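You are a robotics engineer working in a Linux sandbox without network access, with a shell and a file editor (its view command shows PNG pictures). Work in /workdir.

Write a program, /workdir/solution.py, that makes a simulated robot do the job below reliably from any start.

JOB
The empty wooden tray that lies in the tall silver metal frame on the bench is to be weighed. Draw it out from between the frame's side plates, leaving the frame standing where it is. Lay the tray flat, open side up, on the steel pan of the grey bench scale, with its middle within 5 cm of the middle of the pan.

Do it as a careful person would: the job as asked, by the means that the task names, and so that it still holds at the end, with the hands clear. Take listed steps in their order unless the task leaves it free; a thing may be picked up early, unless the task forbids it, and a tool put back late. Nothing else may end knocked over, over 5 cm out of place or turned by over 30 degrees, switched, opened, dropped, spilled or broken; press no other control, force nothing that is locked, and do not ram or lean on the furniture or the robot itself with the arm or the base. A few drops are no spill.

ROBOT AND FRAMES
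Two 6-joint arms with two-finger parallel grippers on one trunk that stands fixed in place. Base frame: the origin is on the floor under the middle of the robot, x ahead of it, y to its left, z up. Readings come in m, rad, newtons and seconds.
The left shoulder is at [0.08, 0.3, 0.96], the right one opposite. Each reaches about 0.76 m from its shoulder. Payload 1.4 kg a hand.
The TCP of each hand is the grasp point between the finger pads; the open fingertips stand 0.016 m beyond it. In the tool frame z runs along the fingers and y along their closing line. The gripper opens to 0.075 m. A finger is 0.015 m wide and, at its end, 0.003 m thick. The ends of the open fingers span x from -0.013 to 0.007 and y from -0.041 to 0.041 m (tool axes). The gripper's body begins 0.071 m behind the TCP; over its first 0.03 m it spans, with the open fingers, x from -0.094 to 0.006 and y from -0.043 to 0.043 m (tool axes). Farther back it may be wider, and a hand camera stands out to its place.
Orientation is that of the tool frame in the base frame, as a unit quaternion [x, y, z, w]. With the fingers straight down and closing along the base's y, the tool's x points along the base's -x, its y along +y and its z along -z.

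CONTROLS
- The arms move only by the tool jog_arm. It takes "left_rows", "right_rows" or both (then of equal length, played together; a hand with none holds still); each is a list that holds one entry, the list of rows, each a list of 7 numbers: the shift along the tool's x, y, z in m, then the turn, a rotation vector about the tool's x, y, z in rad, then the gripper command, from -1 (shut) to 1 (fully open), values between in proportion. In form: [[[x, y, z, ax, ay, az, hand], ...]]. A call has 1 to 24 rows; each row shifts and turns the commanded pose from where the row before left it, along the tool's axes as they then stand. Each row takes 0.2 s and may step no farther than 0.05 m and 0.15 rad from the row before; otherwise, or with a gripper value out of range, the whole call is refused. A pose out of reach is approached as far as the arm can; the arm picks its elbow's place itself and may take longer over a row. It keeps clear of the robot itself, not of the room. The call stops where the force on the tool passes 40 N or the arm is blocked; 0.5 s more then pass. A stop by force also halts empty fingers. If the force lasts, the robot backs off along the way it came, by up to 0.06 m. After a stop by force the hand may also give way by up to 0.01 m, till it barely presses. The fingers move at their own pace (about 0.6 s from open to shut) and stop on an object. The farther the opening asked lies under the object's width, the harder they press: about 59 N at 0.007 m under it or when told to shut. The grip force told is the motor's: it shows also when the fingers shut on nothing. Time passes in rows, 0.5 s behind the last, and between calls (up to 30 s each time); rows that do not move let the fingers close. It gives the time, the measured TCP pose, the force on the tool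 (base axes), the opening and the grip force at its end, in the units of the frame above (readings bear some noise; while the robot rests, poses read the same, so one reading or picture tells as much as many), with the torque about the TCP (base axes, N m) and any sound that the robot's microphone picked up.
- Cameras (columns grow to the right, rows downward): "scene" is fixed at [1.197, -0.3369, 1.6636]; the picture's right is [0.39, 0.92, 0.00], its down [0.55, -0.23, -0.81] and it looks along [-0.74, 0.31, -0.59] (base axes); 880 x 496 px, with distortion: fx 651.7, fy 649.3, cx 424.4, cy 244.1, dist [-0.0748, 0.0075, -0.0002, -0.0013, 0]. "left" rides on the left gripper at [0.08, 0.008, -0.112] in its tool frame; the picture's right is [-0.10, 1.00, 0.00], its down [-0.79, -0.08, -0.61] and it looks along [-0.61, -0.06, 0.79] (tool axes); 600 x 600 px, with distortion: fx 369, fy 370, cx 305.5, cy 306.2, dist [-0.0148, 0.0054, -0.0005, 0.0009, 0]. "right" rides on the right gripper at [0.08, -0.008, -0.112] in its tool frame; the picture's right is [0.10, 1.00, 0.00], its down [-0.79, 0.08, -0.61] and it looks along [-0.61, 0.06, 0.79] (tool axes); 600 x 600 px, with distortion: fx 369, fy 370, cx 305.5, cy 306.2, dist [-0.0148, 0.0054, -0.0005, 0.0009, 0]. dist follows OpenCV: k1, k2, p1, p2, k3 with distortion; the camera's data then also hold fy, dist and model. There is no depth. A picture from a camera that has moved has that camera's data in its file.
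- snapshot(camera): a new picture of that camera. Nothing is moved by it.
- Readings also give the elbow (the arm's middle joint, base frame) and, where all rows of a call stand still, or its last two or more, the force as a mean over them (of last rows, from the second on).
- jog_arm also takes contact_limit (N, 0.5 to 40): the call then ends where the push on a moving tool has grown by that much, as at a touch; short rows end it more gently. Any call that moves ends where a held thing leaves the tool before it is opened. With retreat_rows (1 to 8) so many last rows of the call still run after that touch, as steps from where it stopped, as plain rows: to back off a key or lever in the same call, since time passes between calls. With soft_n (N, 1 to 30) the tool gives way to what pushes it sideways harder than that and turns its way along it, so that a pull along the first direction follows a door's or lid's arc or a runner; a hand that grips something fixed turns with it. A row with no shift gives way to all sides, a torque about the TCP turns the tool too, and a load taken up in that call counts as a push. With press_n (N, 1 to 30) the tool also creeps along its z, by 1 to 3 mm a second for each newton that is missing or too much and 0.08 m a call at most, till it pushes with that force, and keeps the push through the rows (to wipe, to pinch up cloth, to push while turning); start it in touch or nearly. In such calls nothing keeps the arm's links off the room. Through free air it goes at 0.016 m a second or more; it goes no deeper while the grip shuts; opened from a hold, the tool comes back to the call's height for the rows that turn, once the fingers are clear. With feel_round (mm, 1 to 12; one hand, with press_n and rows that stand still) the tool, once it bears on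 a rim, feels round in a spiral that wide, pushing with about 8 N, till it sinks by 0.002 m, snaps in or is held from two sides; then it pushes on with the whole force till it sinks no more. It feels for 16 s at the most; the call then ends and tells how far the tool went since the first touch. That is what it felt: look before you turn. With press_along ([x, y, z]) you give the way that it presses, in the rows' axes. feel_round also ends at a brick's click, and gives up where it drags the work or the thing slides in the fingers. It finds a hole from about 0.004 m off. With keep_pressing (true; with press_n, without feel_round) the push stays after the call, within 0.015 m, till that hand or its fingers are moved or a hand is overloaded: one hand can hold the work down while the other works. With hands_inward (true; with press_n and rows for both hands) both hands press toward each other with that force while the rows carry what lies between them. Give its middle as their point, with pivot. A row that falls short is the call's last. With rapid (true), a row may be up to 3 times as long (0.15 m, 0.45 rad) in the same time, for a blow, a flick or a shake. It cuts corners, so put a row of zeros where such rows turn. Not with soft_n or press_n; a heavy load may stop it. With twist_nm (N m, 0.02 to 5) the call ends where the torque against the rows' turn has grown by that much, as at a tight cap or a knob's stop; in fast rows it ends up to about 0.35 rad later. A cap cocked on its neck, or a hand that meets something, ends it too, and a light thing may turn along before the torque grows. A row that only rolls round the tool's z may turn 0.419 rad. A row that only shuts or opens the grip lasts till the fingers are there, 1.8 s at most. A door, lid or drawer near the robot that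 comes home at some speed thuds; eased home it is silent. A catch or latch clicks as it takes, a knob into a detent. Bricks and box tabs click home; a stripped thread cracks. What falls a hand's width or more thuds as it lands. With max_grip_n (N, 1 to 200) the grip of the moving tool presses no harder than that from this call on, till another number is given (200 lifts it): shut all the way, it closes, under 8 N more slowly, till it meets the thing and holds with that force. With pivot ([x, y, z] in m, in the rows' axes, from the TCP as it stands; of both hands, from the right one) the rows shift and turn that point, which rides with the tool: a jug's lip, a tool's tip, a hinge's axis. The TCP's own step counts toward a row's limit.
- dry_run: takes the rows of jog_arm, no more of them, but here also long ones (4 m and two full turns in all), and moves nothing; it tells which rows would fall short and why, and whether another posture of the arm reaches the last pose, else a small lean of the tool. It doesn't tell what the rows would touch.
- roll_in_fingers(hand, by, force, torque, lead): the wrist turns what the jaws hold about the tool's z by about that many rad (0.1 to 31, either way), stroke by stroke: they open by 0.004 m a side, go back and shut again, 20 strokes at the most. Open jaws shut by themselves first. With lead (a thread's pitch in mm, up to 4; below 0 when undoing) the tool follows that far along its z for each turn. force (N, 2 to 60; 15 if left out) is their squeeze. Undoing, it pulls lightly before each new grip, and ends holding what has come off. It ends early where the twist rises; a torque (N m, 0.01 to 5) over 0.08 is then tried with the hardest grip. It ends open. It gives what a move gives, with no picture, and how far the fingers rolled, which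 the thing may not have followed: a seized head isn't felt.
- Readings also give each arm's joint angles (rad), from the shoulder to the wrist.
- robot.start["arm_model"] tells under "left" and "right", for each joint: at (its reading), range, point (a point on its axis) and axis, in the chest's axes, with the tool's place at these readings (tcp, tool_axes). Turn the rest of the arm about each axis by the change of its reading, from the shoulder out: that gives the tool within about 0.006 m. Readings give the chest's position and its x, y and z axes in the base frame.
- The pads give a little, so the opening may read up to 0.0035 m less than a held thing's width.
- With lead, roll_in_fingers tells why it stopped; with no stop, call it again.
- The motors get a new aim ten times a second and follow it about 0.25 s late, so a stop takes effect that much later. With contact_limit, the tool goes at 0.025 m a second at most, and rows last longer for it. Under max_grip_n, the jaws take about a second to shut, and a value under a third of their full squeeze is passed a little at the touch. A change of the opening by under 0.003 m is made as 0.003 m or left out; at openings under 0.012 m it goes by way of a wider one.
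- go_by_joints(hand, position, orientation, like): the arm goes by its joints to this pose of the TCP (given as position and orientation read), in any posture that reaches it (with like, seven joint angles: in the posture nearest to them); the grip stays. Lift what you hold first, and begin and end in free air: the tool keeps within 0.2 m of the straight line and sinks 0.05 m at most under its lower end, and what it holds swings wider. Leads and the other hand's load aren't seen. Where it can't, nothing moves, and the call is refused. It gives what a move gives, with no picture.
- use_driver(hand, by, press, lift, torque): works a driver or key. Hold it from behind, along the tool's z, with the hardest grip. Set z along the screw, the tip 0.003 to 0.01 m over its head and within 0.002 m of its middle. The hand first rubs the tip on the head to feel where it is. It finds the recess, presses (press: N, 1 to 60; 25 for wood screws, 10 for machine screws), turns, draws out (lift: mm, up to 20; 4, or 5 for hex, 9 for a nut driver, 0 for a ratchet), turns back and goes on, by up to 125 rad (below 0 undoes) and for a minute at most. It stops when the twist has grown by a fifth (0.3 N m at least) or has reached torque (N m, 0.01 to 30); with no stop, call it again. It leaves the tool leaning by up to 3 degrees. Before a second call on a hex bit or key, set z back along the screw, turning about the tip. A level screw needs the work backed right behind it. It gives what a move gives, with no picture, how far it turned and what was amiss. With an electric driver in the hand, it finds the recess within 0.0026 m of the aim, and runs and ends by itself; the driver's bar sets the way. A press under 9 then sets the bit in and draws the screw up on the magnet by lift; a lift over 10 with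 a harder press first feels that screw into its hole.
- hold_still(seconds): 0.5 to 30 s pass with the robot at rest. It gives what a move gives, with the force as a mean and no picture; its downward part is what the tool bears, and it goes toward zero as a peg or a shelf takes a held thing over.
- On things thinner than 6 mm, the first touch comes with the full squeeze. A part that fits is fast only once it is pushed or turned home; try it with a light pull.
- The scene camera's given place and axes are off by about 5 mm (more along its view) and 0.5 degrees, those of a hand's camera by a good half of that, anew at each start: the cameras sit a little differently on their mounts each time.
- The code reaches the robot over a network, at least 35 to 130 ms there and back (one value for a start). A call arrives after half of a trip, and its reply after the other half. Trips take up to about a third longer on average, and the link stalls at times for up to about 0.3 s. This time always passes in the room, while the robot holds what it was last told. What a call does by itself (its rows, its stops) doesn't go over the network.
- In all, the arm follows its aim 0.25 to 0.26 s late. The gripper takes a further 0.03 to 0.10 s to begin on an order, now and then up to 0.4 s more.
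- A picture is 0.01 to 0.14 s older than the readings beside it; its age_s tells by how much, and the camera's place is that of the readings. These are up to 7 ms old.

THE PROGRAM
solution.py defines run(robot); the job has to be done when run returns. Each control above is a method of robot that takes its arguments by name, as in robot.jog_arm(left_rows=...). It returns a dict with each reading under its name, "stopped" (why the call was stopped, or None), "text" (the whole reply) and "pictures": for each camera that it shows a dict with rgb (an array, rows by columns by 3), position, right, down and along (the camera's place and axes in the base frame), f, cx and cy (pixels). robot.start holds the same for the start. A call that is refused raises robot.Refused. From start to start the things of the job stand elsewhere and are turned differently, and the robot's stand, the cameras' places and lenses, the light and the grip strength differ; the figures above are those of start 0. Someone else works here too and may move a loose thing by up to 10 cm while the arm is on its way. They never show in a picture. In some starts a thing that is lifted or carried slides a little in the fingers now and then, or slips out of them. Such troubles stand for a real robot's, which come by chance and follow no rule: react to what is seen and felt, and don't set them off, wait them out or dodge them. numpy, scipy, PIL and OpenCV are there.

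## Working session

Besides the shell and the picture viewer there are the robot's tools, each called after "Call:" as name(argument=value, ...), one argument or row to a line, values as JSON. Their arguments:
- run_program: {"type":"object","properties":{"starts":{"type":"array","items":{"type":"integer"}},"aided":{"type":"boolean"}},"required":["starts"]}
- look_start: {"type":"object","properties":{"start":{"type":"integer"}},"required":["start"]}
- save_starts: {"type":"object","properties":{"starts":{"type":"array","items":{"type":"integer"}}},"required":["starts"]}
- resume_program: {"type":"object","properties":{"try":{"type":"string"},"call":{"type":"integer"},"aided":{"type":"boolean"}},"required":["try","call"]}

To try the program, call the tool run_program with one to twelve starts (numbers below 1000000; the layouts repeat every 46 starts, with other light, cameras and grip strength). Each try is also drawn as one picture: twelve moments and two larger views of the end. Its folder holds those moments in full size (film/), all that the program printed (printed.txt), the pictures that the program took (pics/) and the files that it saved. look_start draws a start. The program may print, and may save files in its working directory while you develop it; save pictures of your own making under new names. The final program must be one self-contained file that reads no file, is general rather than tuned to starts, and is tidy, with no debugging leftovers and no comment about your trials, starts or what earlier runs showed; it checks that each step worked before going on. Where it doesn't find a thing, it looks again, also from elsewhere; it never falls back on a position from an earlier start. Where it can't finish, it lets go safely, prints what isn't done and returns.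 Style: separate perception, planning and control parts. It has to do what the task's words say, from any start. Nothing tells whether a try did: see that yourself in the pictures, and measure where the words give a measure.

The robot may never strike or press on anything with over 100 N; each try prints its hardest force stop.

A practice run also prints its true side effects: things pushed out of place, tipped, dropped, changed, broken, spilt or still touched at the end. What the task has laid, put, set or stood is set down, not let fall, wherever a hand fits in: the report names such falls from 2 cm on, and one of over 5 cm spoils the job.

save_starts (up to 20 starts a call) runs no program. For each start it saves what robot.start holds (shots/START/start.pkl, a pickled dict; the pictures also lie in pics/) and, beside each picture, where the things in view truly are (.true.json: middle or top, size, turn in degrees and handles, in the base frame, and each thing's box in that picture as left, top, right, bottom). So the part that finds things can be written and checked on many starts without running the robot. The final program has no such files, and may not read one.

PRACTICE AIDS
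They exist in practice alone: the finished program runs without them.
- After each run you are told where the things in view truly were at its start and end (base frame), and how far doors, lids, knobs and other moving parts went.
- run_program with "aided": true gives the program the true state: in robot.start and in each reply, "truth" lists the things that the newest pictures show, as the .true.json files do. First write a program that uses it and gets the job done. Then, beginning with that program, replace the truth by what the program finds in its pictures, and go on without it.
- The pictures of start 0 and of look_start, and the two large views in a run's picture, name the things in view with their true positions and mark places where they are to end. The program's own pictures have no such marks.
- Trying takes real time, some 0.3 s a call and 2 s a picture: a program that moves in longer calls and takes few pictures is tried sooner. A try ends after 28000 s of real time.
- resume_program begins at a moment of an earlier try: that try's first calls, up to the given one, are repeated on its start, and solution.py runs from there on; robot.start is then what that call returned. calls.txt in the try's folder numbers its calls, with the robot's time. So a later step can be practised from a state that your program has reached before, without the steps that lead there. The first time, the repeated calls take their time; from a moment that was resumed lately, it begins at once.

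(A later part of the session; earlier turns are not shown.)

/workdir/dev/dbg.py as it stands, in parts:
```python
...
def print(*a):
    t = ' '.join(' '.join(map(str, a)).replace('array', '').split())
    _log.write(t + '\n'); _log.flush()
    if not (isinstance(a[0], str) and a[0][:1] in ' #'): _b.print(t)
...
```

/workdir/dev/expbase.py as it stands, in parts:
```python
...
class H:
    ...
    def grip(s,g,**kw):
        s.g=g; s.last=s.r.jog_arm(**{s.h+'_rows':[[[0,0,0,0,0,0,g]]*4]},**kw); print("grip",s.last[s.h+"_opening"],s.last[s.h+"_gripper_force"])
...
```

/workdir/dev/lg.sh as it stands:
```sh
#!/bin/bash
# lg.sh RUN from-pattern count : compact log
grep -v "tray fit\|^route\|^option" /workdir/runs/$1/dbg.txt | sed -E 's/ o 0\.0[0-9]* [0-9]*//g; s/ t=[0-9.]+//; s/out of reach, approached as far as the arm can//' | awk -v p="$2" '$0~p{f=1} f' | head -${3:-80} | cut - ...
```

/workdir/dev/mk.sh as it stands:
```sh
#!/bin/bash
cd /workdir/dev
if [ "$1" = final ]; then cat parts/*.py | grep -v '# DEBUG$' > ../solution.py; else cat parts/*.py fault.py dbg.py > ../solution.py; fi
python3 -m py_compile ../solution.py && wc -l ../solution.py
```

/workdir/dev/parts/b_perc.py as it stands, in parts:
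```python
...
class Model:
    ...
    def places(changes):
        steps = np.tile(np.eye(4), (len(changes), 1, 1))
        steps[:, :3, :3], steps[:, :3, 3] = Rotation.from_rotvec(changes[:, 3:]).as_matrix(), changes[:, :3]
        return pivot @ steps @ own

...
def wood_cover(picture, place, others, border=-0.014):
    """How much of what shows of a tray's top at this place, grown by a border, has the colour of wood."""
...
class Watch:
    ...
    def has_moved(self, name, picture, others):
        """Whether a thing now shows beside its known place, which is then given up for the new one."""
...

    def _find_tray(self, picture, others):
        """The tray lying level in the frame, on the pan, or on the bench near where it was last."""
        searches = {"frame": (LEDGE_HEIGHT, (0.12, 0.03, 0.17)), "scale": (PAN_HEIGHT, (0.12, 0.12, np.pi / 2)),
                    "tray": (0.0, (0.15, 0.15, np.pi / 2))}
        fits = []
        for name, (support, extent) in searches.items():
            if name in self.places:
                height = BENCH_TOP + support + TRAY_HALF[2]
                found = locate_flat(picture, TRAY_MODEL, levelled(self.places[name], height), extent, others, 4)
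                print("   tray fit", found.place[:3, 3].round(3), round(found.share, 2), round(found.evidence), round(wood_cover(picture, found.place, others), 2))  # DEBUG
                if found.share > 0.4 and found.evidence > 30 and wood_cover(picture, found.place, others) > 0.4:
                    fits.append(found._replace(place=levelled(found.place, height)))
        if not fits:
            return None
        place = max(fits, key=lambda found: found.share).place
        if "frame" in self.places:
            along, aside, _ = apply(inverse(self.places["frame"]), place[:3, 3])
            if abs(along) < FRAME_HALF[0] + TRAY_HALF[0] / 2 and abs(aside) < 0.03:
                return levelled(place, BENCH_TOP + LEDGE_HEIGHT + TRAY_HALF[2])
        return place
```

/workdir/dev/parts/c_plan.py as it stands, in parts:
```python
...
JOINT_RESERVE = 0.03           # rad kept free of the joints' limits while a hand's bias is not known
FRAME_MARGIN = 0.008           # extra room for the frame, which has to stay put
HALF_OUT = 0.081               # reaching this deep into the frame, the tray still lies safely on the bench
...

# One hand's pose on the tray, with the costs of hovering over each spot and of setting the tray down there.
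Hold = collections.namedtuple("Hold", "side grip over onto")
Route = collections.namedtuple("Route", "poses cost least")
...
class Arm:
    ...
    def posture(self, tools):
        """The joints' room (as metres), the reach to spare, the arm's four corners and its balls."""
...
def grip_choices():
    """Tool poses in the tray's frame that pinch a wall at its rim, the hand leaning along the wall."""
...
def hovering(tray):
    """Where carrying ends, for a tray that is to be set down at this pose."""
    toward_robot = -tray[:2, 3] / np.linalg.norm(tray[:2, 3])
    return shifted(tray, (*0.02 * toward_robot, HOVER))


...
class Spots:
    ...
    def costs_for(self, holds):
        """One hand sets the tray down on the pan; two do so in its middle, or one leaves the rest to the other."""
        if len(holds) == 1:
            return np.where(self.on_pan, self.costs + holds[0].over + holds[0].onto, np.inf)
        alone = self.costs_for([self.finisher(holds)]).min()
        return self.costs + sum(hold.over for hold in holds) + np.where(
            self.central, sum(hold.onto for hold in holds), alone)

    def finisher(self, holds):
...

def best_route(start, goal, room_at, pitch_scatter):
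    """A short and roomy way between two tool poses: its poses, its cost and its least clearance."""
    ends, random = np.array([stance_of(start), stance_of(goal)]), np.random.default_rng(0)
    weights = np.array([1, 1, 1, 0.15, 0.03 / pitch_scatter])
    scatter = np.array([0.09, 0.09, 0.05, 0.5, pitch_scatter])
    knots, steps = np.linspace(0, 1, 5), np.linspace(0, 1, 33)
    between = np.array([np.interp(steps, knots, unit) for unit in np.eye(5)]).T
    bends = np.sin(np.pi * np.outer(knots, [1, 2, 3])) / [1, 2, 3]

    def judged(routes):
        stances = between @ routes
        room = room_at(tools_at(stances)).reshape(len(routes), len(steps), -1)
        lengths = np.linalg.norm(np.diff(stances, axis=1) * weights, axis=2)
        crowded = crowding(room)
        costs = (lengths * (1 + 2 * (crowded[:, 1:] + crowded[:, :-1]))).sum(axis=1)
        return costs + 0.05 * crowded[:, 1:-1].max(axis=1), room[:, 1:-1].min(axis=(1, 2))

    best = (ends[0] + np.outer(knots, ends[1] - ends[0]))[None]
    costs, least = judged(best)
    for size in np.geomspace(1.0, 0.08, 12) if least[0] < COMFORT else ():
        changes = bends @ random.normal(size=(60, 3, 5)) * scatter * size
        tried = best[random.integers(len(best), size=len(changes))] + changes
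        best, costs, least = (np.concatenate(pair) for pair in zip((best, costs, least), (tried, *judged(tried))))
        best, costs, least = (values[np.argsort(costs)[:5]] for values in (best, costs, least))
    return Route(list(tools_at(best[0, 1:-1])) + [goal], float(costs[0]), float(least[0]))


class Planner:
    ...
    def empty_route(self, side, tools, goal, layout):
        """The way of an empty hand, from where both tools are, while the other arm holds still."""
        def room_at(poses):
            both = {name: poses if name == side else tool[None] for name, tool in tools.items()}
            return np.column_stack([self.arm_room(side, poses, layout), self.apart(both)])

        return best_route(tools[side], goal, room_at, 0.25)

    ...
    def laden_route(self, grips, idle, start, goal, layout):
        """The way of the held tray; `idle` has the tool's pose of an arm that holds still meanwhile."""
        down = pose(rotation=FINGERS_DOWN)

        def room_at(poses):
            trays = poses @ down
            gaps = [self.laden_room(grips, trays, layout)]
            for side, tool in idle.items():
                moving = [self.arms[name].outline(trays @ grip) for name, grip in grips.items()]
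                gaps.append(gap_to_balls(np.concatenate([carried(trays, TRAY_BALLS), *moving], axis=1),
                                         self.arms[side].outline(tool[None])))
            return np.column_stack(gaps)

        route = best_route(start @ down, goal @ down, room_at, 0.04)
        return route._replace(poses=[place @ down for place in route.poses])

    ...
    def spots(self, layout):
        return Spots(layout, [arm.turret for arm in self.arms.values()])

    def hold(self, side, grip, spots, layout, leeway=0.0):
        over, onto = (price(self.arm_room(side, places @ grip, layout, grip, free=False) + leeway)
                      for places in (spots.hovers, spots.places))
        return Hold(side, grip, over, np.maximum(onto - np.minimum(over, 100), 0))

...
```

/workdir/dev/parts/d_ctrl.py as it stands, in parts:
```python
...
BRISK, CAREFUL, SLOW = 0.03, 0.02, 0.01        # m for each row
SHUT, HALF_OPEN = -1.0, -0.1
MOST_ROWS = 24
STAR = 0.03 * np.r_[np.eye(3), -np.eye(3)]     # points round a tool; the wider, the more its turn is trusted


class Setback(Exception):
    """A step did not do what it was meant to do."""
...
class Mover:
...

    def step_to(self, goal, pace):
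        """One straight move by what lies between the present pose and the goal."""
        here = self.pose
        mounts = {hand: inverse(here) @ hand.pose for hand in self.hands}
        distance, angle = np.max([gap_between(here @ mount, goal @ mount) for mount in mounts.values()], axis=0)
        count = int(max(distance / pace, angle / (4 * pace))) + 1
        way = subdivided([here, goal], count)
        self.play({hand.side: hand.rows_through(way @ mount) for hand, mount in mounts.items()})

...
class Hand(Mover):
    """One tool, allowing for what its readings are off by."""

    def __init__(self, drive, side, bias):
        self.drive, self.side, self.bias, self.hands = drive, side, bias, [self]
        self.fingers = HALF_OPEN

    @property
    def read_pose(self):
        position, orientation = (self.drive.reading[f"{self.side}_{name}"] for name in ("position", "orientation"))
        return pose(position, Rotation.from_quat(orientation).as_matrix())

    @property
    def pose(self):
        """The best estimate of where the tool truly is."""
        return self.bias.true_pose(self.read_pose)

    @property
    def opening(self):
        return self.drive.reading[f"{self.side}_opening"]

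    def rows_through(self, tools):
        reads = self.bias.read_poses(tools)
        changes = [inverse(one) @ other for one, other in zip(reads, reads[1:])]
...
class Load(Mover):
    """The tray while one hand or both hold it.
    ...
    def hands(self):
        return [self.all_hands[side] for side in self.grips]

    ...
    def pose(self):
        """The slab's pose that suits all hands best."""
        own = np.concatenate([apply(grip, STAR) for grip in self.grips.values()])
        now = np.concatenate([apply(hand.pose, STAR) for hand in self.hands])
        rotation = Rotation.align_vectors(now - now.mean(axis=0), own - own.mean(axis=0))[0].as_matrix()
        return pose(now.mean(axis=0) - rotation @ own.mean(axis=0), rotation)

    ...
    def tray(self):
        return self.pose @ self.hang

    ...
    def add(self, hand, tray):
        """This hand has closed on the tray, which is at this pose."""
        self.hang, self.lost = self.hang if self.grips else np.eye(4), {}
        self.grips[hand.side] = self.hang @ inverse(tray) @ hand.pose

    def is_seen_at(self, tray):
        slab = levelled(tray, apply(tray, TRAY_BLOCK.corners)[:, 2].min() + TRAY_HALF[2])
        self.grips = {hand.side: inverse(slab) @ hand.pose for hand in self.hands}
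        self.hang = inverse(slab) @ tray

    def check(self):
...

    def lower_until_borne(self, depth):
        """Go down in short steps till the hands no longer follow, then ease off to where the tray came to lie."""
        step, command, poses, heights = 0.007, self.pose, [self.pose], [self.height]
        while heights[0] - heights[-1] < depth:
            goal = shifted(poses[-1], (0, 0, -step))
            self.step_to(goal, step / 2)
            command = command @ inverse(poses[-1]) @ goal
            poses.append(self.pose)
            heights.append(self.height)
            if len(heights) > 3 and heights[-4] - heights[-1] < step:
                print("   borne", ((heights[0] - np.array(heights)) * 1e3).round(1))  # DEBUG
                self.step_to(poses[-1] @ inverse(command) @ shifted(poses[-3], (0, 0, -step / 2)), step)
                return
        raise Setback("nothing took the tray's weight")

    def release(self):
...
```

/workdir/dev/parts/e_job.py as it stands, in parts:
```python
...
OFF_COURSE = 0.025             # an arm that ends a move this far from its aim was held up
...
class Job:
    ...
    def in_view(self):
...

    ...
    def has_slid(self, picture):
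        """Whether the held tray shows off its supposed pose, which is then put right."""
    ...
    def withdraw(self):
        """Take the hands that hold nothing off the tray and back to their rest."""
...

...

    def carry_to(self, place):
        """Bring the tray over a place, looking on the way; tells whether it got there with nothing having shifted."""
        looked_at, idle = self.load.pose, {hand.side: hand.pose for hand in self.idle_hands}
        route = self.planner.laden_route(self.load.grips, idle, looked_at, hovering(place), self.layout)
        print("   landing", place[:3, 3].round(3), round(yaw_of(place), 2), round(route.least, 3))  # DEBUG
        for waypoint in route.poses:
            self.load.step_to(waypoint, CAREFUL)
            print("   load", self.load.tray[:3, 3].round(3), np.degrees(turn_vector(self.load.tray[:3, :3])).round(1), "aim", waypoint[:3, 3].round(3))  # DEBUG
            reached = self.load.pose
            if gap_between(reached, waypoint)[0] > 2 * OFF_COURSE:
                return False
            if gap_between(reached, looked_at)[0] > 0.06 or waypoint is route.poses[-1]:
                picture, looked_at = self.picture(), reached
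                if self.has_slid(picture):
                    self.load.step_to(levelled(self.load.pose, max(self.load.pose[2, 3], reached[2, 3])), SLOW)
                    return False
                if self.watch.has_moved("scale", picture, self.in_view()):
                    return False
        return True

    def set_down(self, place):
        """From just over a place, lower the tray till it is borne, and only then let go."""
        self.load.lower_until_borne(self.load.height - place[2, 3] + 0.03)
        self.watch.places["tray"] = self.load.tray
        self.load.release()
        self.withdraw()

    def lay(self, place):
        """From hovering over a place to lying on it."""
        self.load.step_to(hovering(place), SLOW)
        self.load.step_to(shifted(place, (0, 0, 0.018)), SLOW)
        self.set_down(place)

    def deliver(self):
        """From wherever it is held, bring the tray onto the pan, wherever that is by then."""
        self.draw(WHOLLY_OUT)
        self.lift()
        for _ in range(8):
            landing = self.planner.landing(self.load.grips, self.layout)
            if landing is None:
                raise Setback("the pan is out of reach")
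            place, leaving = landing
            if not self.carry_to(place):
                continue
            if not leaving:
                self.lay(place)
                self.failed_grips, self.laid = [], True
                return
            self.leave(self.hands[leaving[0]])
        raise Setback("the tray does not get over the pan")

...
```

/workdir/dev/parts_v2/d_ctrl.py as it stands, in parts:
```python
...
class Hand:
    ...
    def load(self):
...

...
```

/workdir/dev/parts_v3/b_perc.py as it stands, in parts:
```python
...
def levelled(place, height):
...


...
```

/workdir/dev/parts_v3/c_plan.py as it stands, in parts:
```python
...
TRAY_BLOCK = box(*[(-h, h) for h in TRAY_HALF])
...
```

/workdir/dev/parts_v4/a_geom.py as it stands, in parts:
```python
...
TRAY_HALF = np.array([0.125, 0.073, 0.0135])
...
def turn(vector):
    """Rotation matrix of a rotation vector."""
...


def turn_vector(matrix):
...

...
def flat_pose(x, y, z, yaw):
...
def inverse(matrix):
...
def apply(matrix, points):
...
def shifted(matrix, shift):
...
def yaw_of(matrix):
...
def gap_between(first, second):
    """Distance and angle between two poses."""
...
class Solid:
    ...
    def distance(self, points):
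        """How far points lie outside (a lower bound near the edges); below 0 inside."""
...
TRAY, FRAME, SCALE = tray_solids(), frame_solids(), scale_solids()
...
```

```bash
cd /workdir/dev; cp -r parts parts_v5; python3 - <<'E'
def sub(f,a,b):
    s=open('parts/'+f).read(); assert s.count(a)==1,(f,a,s.count(a)); open('parts/'+f,'w').write(s.replace(a,b))
# planning
sub('c_plan.py','''FRAME_MARGIN = 0.008 ''','''PAIR_RESERVE = 0.015           # reach kept unused by arms that carry together; stretched, they work against each other
FRAME_MARGIN = 0.008 ''')
sub('c_plan.py','''# One hand's pose on the tray, with the costs of hovering over each spot and of setting the tray down there.
Hold = collections.namedtuple("Hold", "side grip over onto")''','''# One hand's pose on the tray and, for each spot, the costs of hovering and of setting down, and the reach to spare.
Hold = collections.namedtuple("Hold", "side grip over onto reach")''')
sub('c_plan.py','''        return self.costs + sum(hold.over for hold in holds) + np.where(
            self.central, sum(hold.onto for hold in holds), alone)
''','''        hover = sum(np.where(hold.reach > PAIR_RESERVE, hold.over, np.inf) for hold in holds)
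        return self.costs + hover + np.where(self.central, sum(hold.onto for hold in holds), alone)
''')
sub('c_plan.py','''        return Hold(side, grip, over, np.maximum(onto - np.minimum(over, 100), 0))''',
'''        reach = self.arms[side].posture(spots.hovers @ grip)[1]
        return Hold(side, grip, over, np.maximum(onto - np.minimum(over, 100), 0), reach)''')
sub('c_plan.py','''def best_route(start, goal, room_at, pitch_scatter):''','''def best_route(start, goal, room_at, pitch_scatter=0.0):''')
sub('c_plan.py','''    weights = np.array([1, 1, 1, 0.15, 0.03 / pitch_scatter])
    scatter = np.array([0.09, 0.09, 0.05, 0.5, pitch_scatter])
''','''    weights, scatter = np.array([1, 1, 1, 0.15, 0.12]), np.array([0.09, 0.09, 0.05, 0.5, pitch_scatter])
''')
sub('c_plan.py','''best_route(tools[side], goal, room_at, 0.25)''','''best_route(tools[side], goal, room_at, pitch_scatter=0.25)''')
sub('c_plan.py','''best_route(start @ down, goal @ down, room_at, 0.04)''','''best_route(start @ down, goal @ down, room_at)''')
# control
sub('d_ctrl.py','''MOST_ROWS = 24
''','''MOST_ROWS = 24
MOST_RIGHTING = 0.07                           # rad by which a held tray's tilt is corrected in one move
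''')
sub('d_ctrl.py','''        slab = levelled(tray, apply(tray, TRAY_BLOCK.corners)[:, 2].min() + TRAY_HALF[2])
        self.grips = {hand.side: inverse(slab) @ hand.pose for hand in self.hands}
        self.hang = inverse(slab) @ tray
''','''        """The tray has shifted in the fingers; the slab follows it but keeps its attitude to the hands."""
        shift = inverse(self.pose) @ tray
        back = inverse(levelled(shift, apply(shift, TRAY_BLOCK.corners)[:, 2].min() + TRAY_HALF[2]))
        self.grips, self.hang = {side: back @ grip for side, grip in self.grips.items()}, back @ shift
''')
sub('d_ctrl.py','''    def lower_until_borne(self, depth):''','''    def step_to(self, goal, pace):
        """Laden arms may swing, so a tilt in their readings is put right only bit by bit, about the hands."""
        tilt = np.cross(self.pose[:3, :3].T @ goal[:3, 2], (0, 0, 1))
        remaining = turn(tilt * (1 - MOST_RIGHTING / max(MOST_RIGHTING, np.linalg.norm(tilt))))
        middle = np.mean([grip[:3, 3] for grip in self.grips.values()], axis=0)
        super().step_to(goal @ pose(middle - remaining @ middle, remaining), pace)

    def lower_until_borne(self, depth):''')
# perception
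sub('b_perc.py','''                if found.share > 0.4 and found.evidence > 30 and wood_cover(picture, found.place, others) > 0.4:
                    fits.append''','''                if (found.share > 0.4 and found.evidence > 30 and wood_cover(picture, found.place, others) > 0.4
                        and not self._inside_scale(found.place)):
                    fits.append''')
sub('b_perc.py','''    def _find_tray(self, picture, others):''','''    def _inside_scale(self, tray):
        """Whether a tray at this place would reach into the scale's housing, as no real one does."""
        corners = apply(shifted(tray, (0, 0, 0.03)), TRAY_BLOCK.corners)
        return "scale" in self.places and SCALE[1].distance(apply(inverse(self.places["scale"]), corners)).min() < -0.02

    def _find_tray(self, picture, others):''')
# job
s=open('parts/e_job.py').read()
i=s.index("    def carry_to(self, place):"); j=s.index("    def deliver(self):")
s=s[:i]+'''    def carry_to(self, place):
        """Bring the tray over a place, looking on the way; tells whether it got there, or the plan has to be renewed."""
        looked_at, idle = self.load.pose, {hand.side: hand.pose for hand in self.idle_hands}
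        route, lag = self.planner.laden_route(self.load.grips, idle, looked_at, hovering(place), self.layout), 0.0
        print("   landing", place[:3, 3].round(3), round(yaw_of(place), 2), round(route.least, 3))  # DEBUG
        for waypoint in route.poses:
            last = waypoint is route.poses[-1]
            self.load.step_to(waypoint, SLOW if last else CAREFUL)
            print("   load", self.load.tray[:3, 3].round(3), np.degrees(turn_vector(self.load.tray[:3, :3])).round(1), "aim", waypoint[:3, 3].round(3))  # DEBUG
            reached = self.load.pose
            lag += waypoint[:3, 3] - reached[:3, 3]
            if np.linalg.norm(lag) > 2 * OFF_COURSE:
                self.load.step_to(shifted(reached, -lag), SLOW)
                raise Setback("the tray is held up on its way")
            if last or gap_between(reached, looked_at)[0] > 0.06:
                picture, looked_at = self.picture(), reached
                if self.has_slid(picture) and not last:
                    self.load.step_to(levelled(self.load.pose, max(self.load.pose[2, 3], reached[2, 3])), SLOW)
                    return False
                if self.watch.has_moved("scale", picture, self.in_view()):
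                    return False
        return True

    def set_down(self, place):
        """From just over a place, lower the tray till it is borne, and only then let go."""
        self.load.lower_until_borne(self.load.height - place[2, 3] + 0.03)
        if max(hand.pose[2, 3] for hand in self.load.hands) > place[2, 3] + TRAY_HALF[2] + 0.035:
            raise Setback("the tray does not come to lie flat")
        self.watch.places["tray"] = self.load.tray
        self.load.release()
        self.withdraw()

    def lay(self, place):
        """From hovering over a place to lying on it."""
        self.load.step_to(shifted(place, (0, 0, np.clip(self.load.pose[2, 3] - place[2, 3], 0.005, 0.018))), SLOW)
        self.set_down(place)

'''+s[j:]
open('parts/e_job.py','w').write(s)
E
./mk.sh; awk 'length>120 && !/DEBUG/' parts/*.py; python3 - <<'E'
import sys; sys.path.insert(0,'/workdir/dev')
from vis import *
# check sign of the righting
class H:
    def __init__(s,side,p): s.side=side; s.pose=p; s.fingers=-1; s.opening=.004
    def rows_through(s,t): s.end=t[-1]; return [[0]*7]
class D:
    def play(s,r): pass
g=grip_choices()[3]; slab=flat_pose(.5,0,1,.4)@pose((0,0,0),turn((.2,-.1,0)))
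h=H('left',slab@g); l=Load(D(),{'left':h}); l.add(h,slab)
goal=flat_pose(.6,.1,1,1.0); l.step_to(goal,.02); e=h.end@inverse(g); print(turn_vector((inverse(goal)@e)[:3,:3]), h.end[:3,3]-(goal@g)[:3,3])
E
```

```text
1712 ../solution.py
        """Bring the tray over a place, looking on the way; tells whether it got there, or the plan has to be renewed."""
[ 0.1357 -0.0679  0.    ] [0. 0. 0.]
```

```bash
cd /workdir/dev; python3 - <<'E'
def sub(f,a,b):
    s=open('parts/'+f).read(); assert s.count(a)==1,(f,a,s.count(a)); open('parts/'+f,'w').write(s.replace(a,b))
sub('d_ctrl.py','''        middle = np.mean([grip[:3, 3] for grip in self.grips.values()], axis=0)
        super().step_to(goal @ pose(middle - remaining @ middle, remaining), pace)''','''        super().step_to(goal @ pose(self.held_at - remaining @ self.held_at, remaining), pace)''')
sub('d_ctrl.py','''    @property
    def height(self):
        return np.mean([hand.pose[2, 3] for hand in self.hands])
''','''    @property
    def held_at(self):
        """The point of the slab that lies midway between the hands."""
        return np.mean([grip[:3, 3] for grip in self.grips.values()], axis=0)

    @property
    def height(self):
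        return apply(self.pose, self.held_at)[2]
''')
sub('e_job.py','''"""Bring the tray over a place, looking on the way; tells whether it got there, or the plan has to be renewed."""''','''"""Bring the tray over a place, looking on the way; tells whether it got there with no need to plan anew."""''')
sub('e_job.py','''            lag += waypoint[:3, 3] - reached[:3, 3]
            if np.linalg.norm(lag) > 2 * OFF_COURSE:
                self.load.step_to(shifted(reached, -lag), SLOW)
''','''            lag += apply(waypoint - reached, self.load.held_at)
            if np.linalg.norm(lag) > 2 * OFF_COURSE:
                self.load.step_to(shifted(reached, np.maximum(-lag, (-np.inf, -np.inf, 0))), SLOW)
''')
E
./mk.sh; awk 'length>120 && !/DEBUG/' parts/*.py; export OMP_NUM_THREADS=1; time python3 t5.py 2>&1 | cut -c1-200
```

```text
< truncated: earlier output is in /tmp/bash_jobs.1000/7ba2aef36de6/stdout >
 pull  | route 1.29 l.play:14 l.upper:14 l.frame:6 r.frame:6 15s
1 [ 0.63  -0.241] r(-10,-7 h-0 p52) l(-12,5 h-90 p49) yaw 10 [-23.  -2.]  | pull  | route 1.02 r.upper:15 r.frame:6 l.frame:6 13s
2 [ 0.518 -0.03 ] l(-10,7 h-0 p49) r(-12,-5 h90 p55) yaw -10 [-54. -53.] r off, then [-8.  0.] 0 | pull  | route 0.79 l.frame:6 r.frame:6 16s
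3 [0.481 0.02 ] r(-10,-7 h-0 p55) l(0,7 h-0 p52) yaw 20 [-89. -59.] r off, then [-8.  0.] 0 | pull  | route 1.31 r.mast:3 r.frame:6 l.frame:6 16s
4 [0.517 0.07 ] l(-10,7 h-0 p49) r(-12,-5 h90 p55) yaw 0 [-135.  -98.] r off, then [-8.  0.] 0 | pull  | route 1.01 l.play:20 l.upper:19 l.frame:6 r.frame:6 15s
5 [ 0.58  -0.275] r(-10,7 h-0 p49) yaw 20 [-8.  0.]  | pull r.upper:18 | route 0.70 r.reach:15 r.upper:18 r.frame:6 6s
6 [0.498 0.02 ] l(-10,7 h-0 p49) r(-12,-5 h90 p49) yaw 0 [ -87. -103.] r off, then [-8.  0.] 0 | pull  | route 0.91 l.frame:6 r.frame:6 15s
7 [ 0.614 -0.13 ] r(-10,-7 h-0 p52) l(0,7 h-0 p49) yaw 10 [-62. -44.] r off, then [-8.  0.] 0 | pull  | route 0.69 r.frame:6 l.frame:6 14s
8 [ 0.555 -0.18 ] l(-10,7 h-0 p49) r(0,-7 h-0 p55) yaw 0 [-62. -44.] r off, then [-8.  0.] 0 | pull apart:19 | route 1.00 l.frame:6 r.frame:6 13s
9 [ 0.675 -0.13 ] r(-10,-7 h-0 p55) l(-12,5 h-90 p49) yaw 20 [-88. -60.] r off, then [-8.  0.] 50 | pull  | route 0.63 r.frame:6 l.frame:6 14s
10 [ 0.46 -0.08] r(-10,-7 h-0 p52) l(-12,5 h-90 p38) yaw 20 [-8.  0.]  | pull  | route 1.21 r.frame:6 l.mast:11 l.frame:7 15s
11 [ 0.479 -0.13 ] r(-10,-7 h-0 p49) l(-12,5 h-90 p49) yaw 10 [-8.  0.]  | pull r.upper:5 r.tR:12 | route 1.03 r.upper:13 r.frame:6 l.frame:6 13s
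12 [ 0.587 -0.13 ] r(-10,-7 h-0 p52) l(0,7 h-0 p49) yaw 20 [-38. -26.] r off, then [-8.  0.] 0 | pull  | route 0.71 r.frame:6 l.frame:6 14s
13 [0.518 0.02 ] l(-10,7 h-0 p49) r(-12,-5 h90 p52) yaw 0 [ -89. -102.] r off, then [-8.  0.] 0 | pull  | route 0.83 l.frame:6 r.frame:6 15s
14 [0.503 0.02 ] l(-10,7 h-0 p49) r(-12,-5 h90 p49) yaw 0 [ -88. -103.] r off, then [-8.  0.] 0 | pull  | route 0.83 l.frame:6 r.frame:6 15s
15 [ 0.605 -0.18 ] r(-10,-7 h-0 p55) l(-12,5 h-90 p49) yaw 10 [-20.  -9.]  | pull r.upper:11 | route 0.92 r.upper:11 r.frame:6 l.frame:6 14s
16 [ 0.63  -0.034] l(-10,7 h-0 p49) r(-12,-5 h90 p55) yaw 0 [-124. -110.] r off, then [-8.  0.] 0 | pull  | route 0.60 l.frame:6 r.frame:6 16s
17 [0.495 0.02 ] l(-10,7 h-0 p49) r(-12,-5 h90 p49) yaw 0 [ -87. -103.] r off, then [-8.  0.] 0 | pull  | route 0.96 l.frame:6 r.frame:6 16s
18 [ 0.546 -0.03 ] l(-10,7 h-0 p49) r(-12,-5 h90 p49) yaw 0 [-95. -96.] r off, then [-8.  0.] 0 | pull  | route 0.67 l.frame:6 r.frame:6 16s
19 [0.494 0.12 ] r(-10,-7 h-0 p52) l(0,7 h-0 p49) yaw 30 [-156. -135.] r off, then [-8.  0.] 0 | pull  | route 1.06 r.frame:6 l.frame:6 apart:20 15s
20 [ 0.537 -0.03 ] l(-10,7 h-0 p49) r(-12,-5 h90 p52) yaw -10 [-75. -75.] r off, then [-8.  0.] 0 | pull  | route 0.70 l.frame:6 r.frame:6 16s
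21 [0.497 0.02 ] l(-10,7 h-0 p49) r(-12,-5 h90 p49) yaw 0 [ -87. -103.] r off, then [-8.  0.] 0 | pull  | route 1.05 l.frame:6 r.frame:6 16s
22 [ 0.521 -0.08 ] r(-10,-7 h-0 p52) l(-5,7 h-0 p25) yaw 20 [-36. -29.] r off, then [-8.  0.] 0 | pull  | route 0.87 r.mast:18 r.frame:6 l.frame:6 16s
23 [ 0.68  -0.276] r(-10,-7 h-0 p55) yaw 10 [-21.  -7.]  | pull  | route 0.63 r.reach:19 r.frame:6 9s
24 [ 0.665 -0.18 ] r(-10,-7 h-0 p52) l(-12,5 h-90 p49) yaw 10 [-66. -39.] r off, then [-8.  0.] 50 | pull  | route 0.67 r.frame:6 l.frame:6 14s
25 [0.508 0.07 ] l(-10,7 h-0 p49) r(-12,-5 h90 p52) yaw 0 [-133.  -99.] r off, then [-8.  0.] 0 | pull  | route 0.96 l.play:18 l.frame:6 r.frame:6 17s
26 [ 0.463 -0.08 ] r(-10,-7 h-0 p52) l(-12,5 h-90 p38) yaw 20 [-21.  -7.]  | pull  | route 1.19 r.frame:6 l.mast:17 l.frame:7 16s
27 [ 0.63  -0.242] r(-10,-7 h-0 p52) l(-12,5 h-90 p49) yaw 10 [-23.  -2.]  | pull  | route 1.00 r.upper:15 r.frame:6 l.frame:6 13s
28 [ 0.624 -0.13 ] r(-10,-7 h-0 p52) l(0,7 h-0 p52) yaw 20 [-63. -44.] r off, then [-8.  0.] 0 | pull  | route 0.73 r.frame:6 l.frame:6 16s
29 [0.502 0.02 ] l(-10,7 h-
Still running in the background as job /tmp/bash_jobs.1000/7ba2aef36de6 (pid 9880).
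```

Call:
run_program(
  starts=[69],
  aided=true,
)

```text
start 69: the program ran to its end; ended at 191 s after 93 calls; force stops 0; side effects: none; picture: runs/038_start69/film.png
truly, at the start (base frame, m): empty wooden tray middle [0.68, -0.276, 0.897], turned -90.0 degrees; bench scale pan top [0.74, 0.054, 0.985], turned -90.0 degrees; left bench drawer middle [0.549, 0.4, 0.752], slid to 0.0 (shut 0.0, open 0.36); right bench drawer middle [0.549, -0.5, 0.752], slid to 0.0 (shut 0.0, open 0.36); bench scale tare button middle [0.546, -0.006, 0.944], slid to -0.0 (shut 0.0, open 0.002); metal frame middle [0.68, -0.276, 1.045], turned -90.0 degrees
truly, at the end (base frame, m): empty wooden tray middle [0.731, 0.053, 0.998], turned -80.0 degrees; bench scale pan top [0.74, 0.054, 0.985], turned -90.0 degrees; right bench drawer middle [0.549, -0.5, 0.752], slid to 0.0 (shut 0.0, open 0.36)
truly, parts that move: left bench drawer slides from 0 (shut) to 360 (open) mm: 0 at the start, 0 to 0 on the way, 0 at the end; right bench drawer slides from 0 (shut) to 360 (open) mm: 0 at the start, 0 to 0 on the way, 0 at the end; bench scale tare button slides from 0 (shut) to 2 (open) mm: -0 at the start, -0 to -0 on the way, -0 at the end
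Done: the tray lies on the pan.
```

```bash
cd /workdir/dev; tail -6 /tmp/bash_jobs.1000/7ba2aef36de6/stdout | cut -c1-170; ./lg.sh 038_start69 "^landing" 45 170 | sed -E 's/ F \[[^]]*\]//g'
```

```text
28 [ 0.624 -0.13 ] r(-10,-7 h-0 p52) l(0,7 h-0 p52) yaw 20 [-63. -44.] r off, then [-8.  0.] 0 | pull  | route 0.73 r.frame:6 l.frame:6 16s
29 [0.502 0.02 ] l(-10,7 h-0 p49) r(-12,-5 h90 p49) yaw 0 [ -87. -103.] r off, then [-8.  0.] 0 | pull  | route 0.83 l.frame:6 r.frame:6 17s
30 [ 0.467 -0.23 ] r(-10,7 h-0 p52) yaw 10 [-8.  0.]  | pull r.tR:15 | route 1.13 r.reach:7 r.tR:15 r.frame:6 6s
31 [ 0.544 -0.13 ] r(-10,-7 h-0 p52) l(-5,7 h-0 p25) yaw 20 [-19. -10.]  | pull r.upper:7 r.tR:17 | route 0.86 r.upper:7 r.tR:17 r.frame:6 l.frame:6 15s
32 [ 0.658 -0.03 ] l(-10,7 h-0 p49) r(-12,-5 h90 p52) yaw 0 [-190.  -83.] r off, then [-8.  0.] 0 | pull  | route 0.52 l.frame:6 r.frame:6 16s
33 [0.511 0.07 ] l(-10,7 h-0 p49) r(-12,-5 h90 p52) yaw 0 [-134.  -99.] r off, then [-8.  0.] 0 | pull  | route 1.17 l.play:8 l.frame:6 r.frame:6 16s
landing [0.683 0.027 0.998] 0.36 0.016
#56 l5 [ 0.28 -0.238 1.024 -1.51 0.999] C[ 4 0 6 0 -1 2] r5 [ 0.312 -0.35 1.026 0.043 1.05 ] C[ 5 7 16 1 -3 2]
load [ 0.395 -0.279 1.003] [ 0.3 -0.7 3.4] aim [ 0.395 -0.274 1.003]
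#57 snap scene tray [0.406, -0.267, 1.004] -86.0 1
sight 0.82 168 [ 0.395 -0.271 1.002] [-0.2 2.3 1.2] [-0.7 7.4 -0.6]
scale moved by [ 0.9 -0.8 2. ]
#58 l6 [ 0.27 -0.173 1.053 -1.076 1.005] C[ 4 2 5 -1 -1 1] r6 [ 0.348 -0.254 1.059 0.473 1.052] C[ 4 4 16 0 -3 2]
load [ 0.389 -0.152 1.034] [-0.8 -1.2 29.4] aim [ 0.393 -0.155 1.03 ]
#59 snap scene tray [0.4, -0.146, 1.035] -61.0 2
sight 0.81 143 [ 0.389 -0.15 1.032] [-0.7 1.5 0.1] [-0.1 2.4 -2.4]
scale moved by [ 2.1 -0.3 1.8]
#60 l13 [ 0.419 0.028 1.106 -1.385 1.003] C[3 3 0 0 0 0] r13 [ 0.461 -0.068 1.118 0.176 1.06 ] C[ 5 -2 9 -1 -2 0]
load [0.536 0.008 1.092] [-3.2 -2.3 10.4] aim [0.542 0.002 1.08 ]
#61 snap scene tray [0.546, 0.012, 1.09] -78.0 2
sight 0.92 162 [0.534 0.007 1.086] [0.6 2.7 1.1] [-2.6 -1.4 -5.7]
scale moved by [-2.7 -1.7 4.2]
#62 l16 [ 0.543 0.023 1.06 -1.221 0.947] C[ 5 4 -2 1 0 1] r16 [ 0.603 -0.068 1.066 0.34 1.013] C[ 7 1 12 0 -2 1]
load [0.662 0.023 1.038] [-0.7 0.7 20.1] aim [0.663 0.026 1.038]
#63 snap scene tray [0.669, 0.027, 1.035] -69.0 3
sight 0.94 132 [0.659 0.023 1.03 ] [-0.5 4.5 1.1] [-2.8 -0.6 -7.8]
scale moved by [-6. -2.3 3.4]
#64 l4 [ 0.542 0.022 1.061 -1.223 0.948] C[ 6 6 -3 1 0 1]
#65 l5 [ 0.544 0.028 1.09 -1.21 0.952] C[ 2 3 14 1 1 0] ["left hand : row 4 (row 4: the arm can't take that pose from this posture; short by 0.01 m and 0.0 ra
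#66 l2 [ 0.542 0.027 1.091 -1.213 0.949] C[ 0 1 29 0 1 0] ["left hand : row 1 (row 1: the arm can't take that pose from this posture; short by 0.007 m and 0.
landing [0.718 0.045 0.998] 0.18 0.009
#67 r1 [ 0.608 -0.063 1.063 0.304 0.997] C[ 7 5 18 2 -3 0]
load [0.667 0.028 1.033] [-0.9 2.7 19.1] aim [0.666 0.029 1.035]
#68 r1 [ 0.611 -0.053 1.062 0.255 1.011] C[ 8 5 20 3 -3 0]
load [0.675 0.034 1.033] [-0.4 1.9 16.2] aim [0.677 0.034 1.036]
#69 r1 [ 0.62 -0.045 1.067 0.205 1.037] C[ 7 5 18 2 -3 0]
load [0.689 0.039 1.041] [-0. 0.5 13.3] aim [0.688 0.039 1.037]
#70 r2 [ 0.625 -0.036 1.063 0.153 1.044] C[ 7 5 19 3 -3 0]
load [0.699 0.044 1.038] [-0.2 0. 10.4] aim [0.698 0.044 1.038]
#71 snap scene tray [0.71, 0.042, 1.028] -79.0 3
sight 0.93 144 [0.7 0.037 1.024] [-3.3 3.6 0.8] [ 1. -6.9 -14.2]
slid [0. 0. 0.012] [-2.6 4.1 0.1]
scale moved by [ 0.7 -1.5 2.6]
#72 r2 [ 0.643 -0.026 1.078 0.148 1.084] C[ 8 4 5 1 -1 -1] ['right hand : row 2 (row 2: the arm is stretched; short by 0.004 m and 0.0 rad)']
#73 snap scene tray [0.718, 0.047, 1.007] -79.0 4
#74 r2 [ 0.645 -0.024 1.047 0.142 1.039] C[ 6 2 29 2 -4 0]
#75 r2 [ 0.643 -0.025 1.042 0.141 1.033] C[ 8 4 28 2 -4 0]
#76 r3 [ 0.644 -0.024 1.038 0.141 1.046] C[ 7 3 24 2 -3 0]
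#77 r3 [ 0.646 -0.024 1.035 0.143 1.056] C[ 6 2 20 2 -3 0]
#78 r2 [ 0.646 -0.024 1.034 0.142 1.065] C[ 6 2 15 1 -2 0]
#79 r3 [ 0.645 -0.024 1.032 0.142 1.073] C[ 7 3 9 1 -2 0]
```

Call:
run_program(
  starts=[23,93,104,114,116,99],
  aided=true,
)

```text
start 23: the program ran to its end; ended at 155 s after 67 calls; force stops 0; side effects: none; picture: runs/039_start23/film.png
truly, at the start (base frame, m): empty wooden tray middle [0.68, -0.276, 0.897], turned -90.0 degrees; bench scale pan top [0.74, 0.054, 0.985], turned -90.0 degrees; left bench drawer middle [0.549, 0.4, 0.752], slid to 0.0 (shut 0.0, open 0.36); right bench drawer middle [0.549, -0.5, 0.752], slid to 0.0 (shut 0.0, open 0.36); bench scale tare button middle [0.546, -0.006, 0.944], slid to -0.0 (shut 0.0, open 0.002); metal frame middle [0.68, -0.276, 1.045], turned -90.0 degrees
truly, at the end (base frame, m): empty wooden tray middle [0.721, 0.059, 0.998], turned -78.0 degrees; bench scale pan top [0.74, 0.054, 0.985], turned -90.0 degrees; right bench drawer middle [0.549, -0.5, 0.752], slid to 0.0 (shut 0.0, open 0.36)
truly, parts that move: left bench drawer slides from 0 (shut) to 360 (open) mm: 0 at the start, 0 to 0 on the way, 0 at the end; right bench drawer slides from 0 (shut) to 360 (open) mm: 0 at the start, 0 to 0 on the way, 0 at the end; bench scale tare button slides from 0 (shut) to 2 (open) mm: -0 at the start, -0 to -0 on the way, -0 at the end
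Done: the tray lies on the pan.

start 93: the program ran to its end; ended at 201 s after 105 calls; force stops 0; side effects: none; picture: runs/039_start93/film.png
truly, at the start (base frame, m): empty wooden tray middle [0.63, -0.241, 0.897], turned -90.0 degrees; bench scale pan top [0.69, 0.089, 0.985], turned -90.0 degrees; right bench drawer middle [0.499, -0.45, 0.752], slid to 0.0 (shut 0.0, open 0.36); left bench drawer middle [0.499, 0.45, 0.752], slid to 0.0 (shut 0.0, open 0.36); bench scale tare button middle [0.496, 0.029, 0.944], slid to -0.0 (shut 0.0, open 0.002); metal frame middle [0.63, -0.241, 1.045], turned -90.0 degrees; bench scale middle [0.67, 0.089, 1.06], turned -90.0 degrees
truly, at the end (base frame, m): empty wooden tray middle [0.689, 0.091, 0.998], turned -70.0 degrees; bench scale pan top [0.69, 0.089, 0.985], turned -90.0 degrees; right bench drawer middle [0.499, -0.45, 0.752], slid to 0.0 (shut 0.0, open 0.36)
truly, parts that move: right bench drawer slides from 0 (shut) to 360 (open) mm: 0 at the start, 0 to 0 on the way, 0 at the end; left bench drawer slides from 0 (shut) to 360 (open) mm: 0 at the start, 0 to 0 on the way, 0 at the end; bench scale tare button slides from 0 (shut) to 2 (open) mm: -0 at the start, -0 to -0 on the way, -0 at the end
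Setback: the right hand slipped off the tray.
Setback: the fingers did not close on the tray's wall alone.
Done: the tray lies on the pan.

start 104: the program ran to its end; ended at 182 s after 87 calls; force stops 0; side effects: none; picture: runs/039_start104/film.png
truly, at the start (base frame, m): empty wooden tray middle [0.587, -0.13, 0.897], turned -90.0 degrees; bench scale pan top [0.647, 0.2, 0.985], turned -90.0 degrees; bench scale tare button middle [0.453, 0.14, 0.944], slid to -0.0 (shut 0.0, open 0.002); right bench drawer middle [0.549, -0.3, 0.752], slid to 0.0 (shut 0.0, open 0.36); bench scale middle [0.627, 0.2, 1.06], turned -90.0 degrees; metal frame middle [0.587, -0.13, 1.045], turned -90.0 degrees; left bench drawer middle [0.549, 0.6, 0.752], slid to 0.0 (shut 0.0, open 0.36); brass cartridge middle [0.735, -0.41, 0.893], turned 3.0 degrees
truly, at the end (base frame, m): empty wooden tray middle [0.645, 0.181, 0.998], turned -89.0 degrees; bench scale pan top [0.647, 0.2, 0.985], turned -90.0 degrees; bench scale tare button middle [0.453, 0.14, 0.944], slid to -0.0 (shut 0.0, open 0.002)
truly, parts that move: bench scale tare button slides from 0 (shut) to 2 (open) mm: -0 at the start, -0 to -0 on the way, -0 at the end; right bench drawer slides from 0 (shut) to 360 (open) mm: 0 at the start, 0 to 0 on the way, 0 at the end; left bench drawer slides from 0 (shut) to 360 (open) mm: 0 at the start, 0 to 0 on the way, 0 at the end
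Done: the tray lies on the pan.

start 114: the program ran to its end; ended at 171 s after 81 calls; force stops 0; side effects: none; picture: runs/039_start114/film.png
truly, at the start (base frame, m): empty wooden tray middle [0.521, -0.08, 0.897], turned -90.0 degrees; bench scale pan top [0.581, 0.25, 0.985], turned -90.0 degrees; right bench drawer middle [0.499, -0.25, 0.752], slid to 0.0 (shut 0.0, open 0.36); brass cartridge middle [0.583, -0.36, 0.893], turned 3.0 degrees; brass cartridge middle [0.605, -0.36, 0.893], turned 3.0 degrees; bench scale tare button middle [0.387, 0.19, 0.944], slid to -0.0 (shut 0.0, open 0.002); brass cartridge middle [0.626, -0.36, 0.893], turned 3.0 degrees; brass cartridge middle [0.648, -0.36, 0.893], turned 3.0 degrees; brass cartridge middle [0.669, -0.36, 0.893], turned 3.0 degrees; metal frame middle [0.521, -0.08, 1.045], turned -90.0 degrees; part-filled wooden tray middle [0.691, -0.36, 0.893], turned -90.0 degrees; bench scale middle [0.561, 0.25, 1.06], turned -90.0 degrees; brass cartridge middle [0.713, -0.36, 0.893], turned 3.0 degrees; left bench drawer middle [0.499, 0.65, 0.752], slid to 0.0 (shut 0.0, open 0.36); brass cartridge middle [0.734, -0.36, 0.893], turned 3.0 degrees
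truly, at the end (base frame, m): empty wooden tray middle [0.568, 0.229, 0.998], turned -70.0 degrees; bench scale pan top [0.581, 0.25, 0.985], turned -90.0 degrees; brass cartridge middle [0.583, -0.56, 0.893], turned 3.0 degrees; bench scale tare button middle [0.387, 0.19, 0.944], slid to -0.0 (shut 0.0, open 0.002); brass cartridge middle [0.605, -0.56, 0.893], turned 3.0 degrees; brass cartridge middle [0.583, -0.36, 0.893], turned 3.0 degrees; brass cartridge middle [0.626, -0.56, 0.893], turned 3.0 degrees; brass cartridge middle [0.605, -0.36, 0.893], turned 3.0 degrees; brass cartridge middle [0.648, -0.56, 0.893], turned 3.0 degrees; brass cartridge middle [0.626, -0.36, 0.893], turned 3.0 degrees; bench scale middle [0.561, 0.25, 1.06], turned -90.0 degrees
truly, parts that move: right bench drawer slides from 0 (shut) to 360 (open) mm: 0 at the start, 0 to 0 on the way, 0 at the end; bench scale tare button slides from 0 (shut) to 2 (open) mm: -0 at the start, -0 to -0 on the way, -0 at the end; left bench drawer slides from 0 (shut) to 360 (open) mm: 0 at the start, 0 to 0 on the way, 0 at the end
Done: the tray lies on the pan.

start 116: the program ran to its end; ended at 188 s after 87 calls; force stops 0; side effects: none; picture: runs/039_start116/film.png
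truly, at the start (base frame, m): empty wooden tray middle [0.665, -0.18, 0.897], turned -90.0 degrees; bench scale pan top [0.725, 0.15, 0.985], turned -90.0 degrees; right bench drawer middle [0.499, -0.35, 0.752], slid to 0.0 (shut 0.0, open 0.36); bench scale tare button middle [0.531, 0.09, 0.944], slid to -0.0 (shut 0.0, open 0.002); left bench drawer middle [0.499, 0.55, 0.752], slid to 0.0 (shut 0.0, open 0.36); metal frame middle [0.665, -0.18, 1.045], turned -90.0 degrees; bench scale middle [0.705, 0.15, 1.06], turned -90.0 degrees
truly, at the end (base frame, m): empty wooden tray middle [0.726, 0.139, 0.998], turned -39.0 degrees; bench scale pan top [0.725, 0.15, 0.985], turned -90.0 degrees; right bench drawer middle [0.499, -0.35, 0.752], slid to 0.0 (shut 0.0, open 0.36)
truly, parts that move: right bench drawer slides from 0 (shut) to 360 (open) mm: 0 at the start, 0 to 0 on the way, 0 at the end; bench scale tare button slides from 0 (shut) to 2 (open) mm: -0 at the start, -0 to -0 on the way, -0 at the end; left bench drawer slides from 0 (shut) to 360 (open) mm: 0 at the start, 0 to 0 on the way, 0 at the end
Done: the tray lies on the pan.

start 99: the program ran to its end; ended at 206 s after 106 calls; force stops 0; side effects: none; picture: runs/039_start99/film.png
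truly, at the start (base frame, m): empty wooden tray middle [0.614, -0.13, 0.897], turned -90.0 degrees; bench scale pan top [0.674, 0.2, 0.985], turned -90.0 degrees; bench scale tare button middle [0.48, 0.14, 0.944], slid to -0.0 (shut 0.0, open 0.002); right bench drawer middle [0.449, -0.3, 0.752], slid to 0.0 (shut 0.0, open 0.36); bench scale middle [0.654, 0.2, 1.06], turned -90.0 degrees; left bench drawer middle [0.449, 0.6, 0.752], slid to 0.0 (shut 0.0, open 0.36)
truly, at the end (base frame, m): empty wooden tray middle [0.662, 0.187, 0.998], turned -92.0 degrees; bench scale pan top [0.674, 0.2, 0.985], turned -90.0 degrees; right bench drawer middle [0.449, -0.3, 0.752], slid to 0.0 (shut 0.0, open 0.36)
truly, parts that move: bench scale tare button slides from 0 (shut) to 2 (open) mm: -0 at the start, -0 to -0 on the way, -0 at the end; right bench drawer slides from 0 (shut) to 360 (open) mm: 0 at the start, 0 to 0 on the way, 0 at the end; left bench drawer slides from 0 (shut) to 360 (open) mm: 0 at the start, 0 to 0 on the way, 0 at the end
Setback: the right hand slipped off the tray.
Done: the tray lies on the pan.
```

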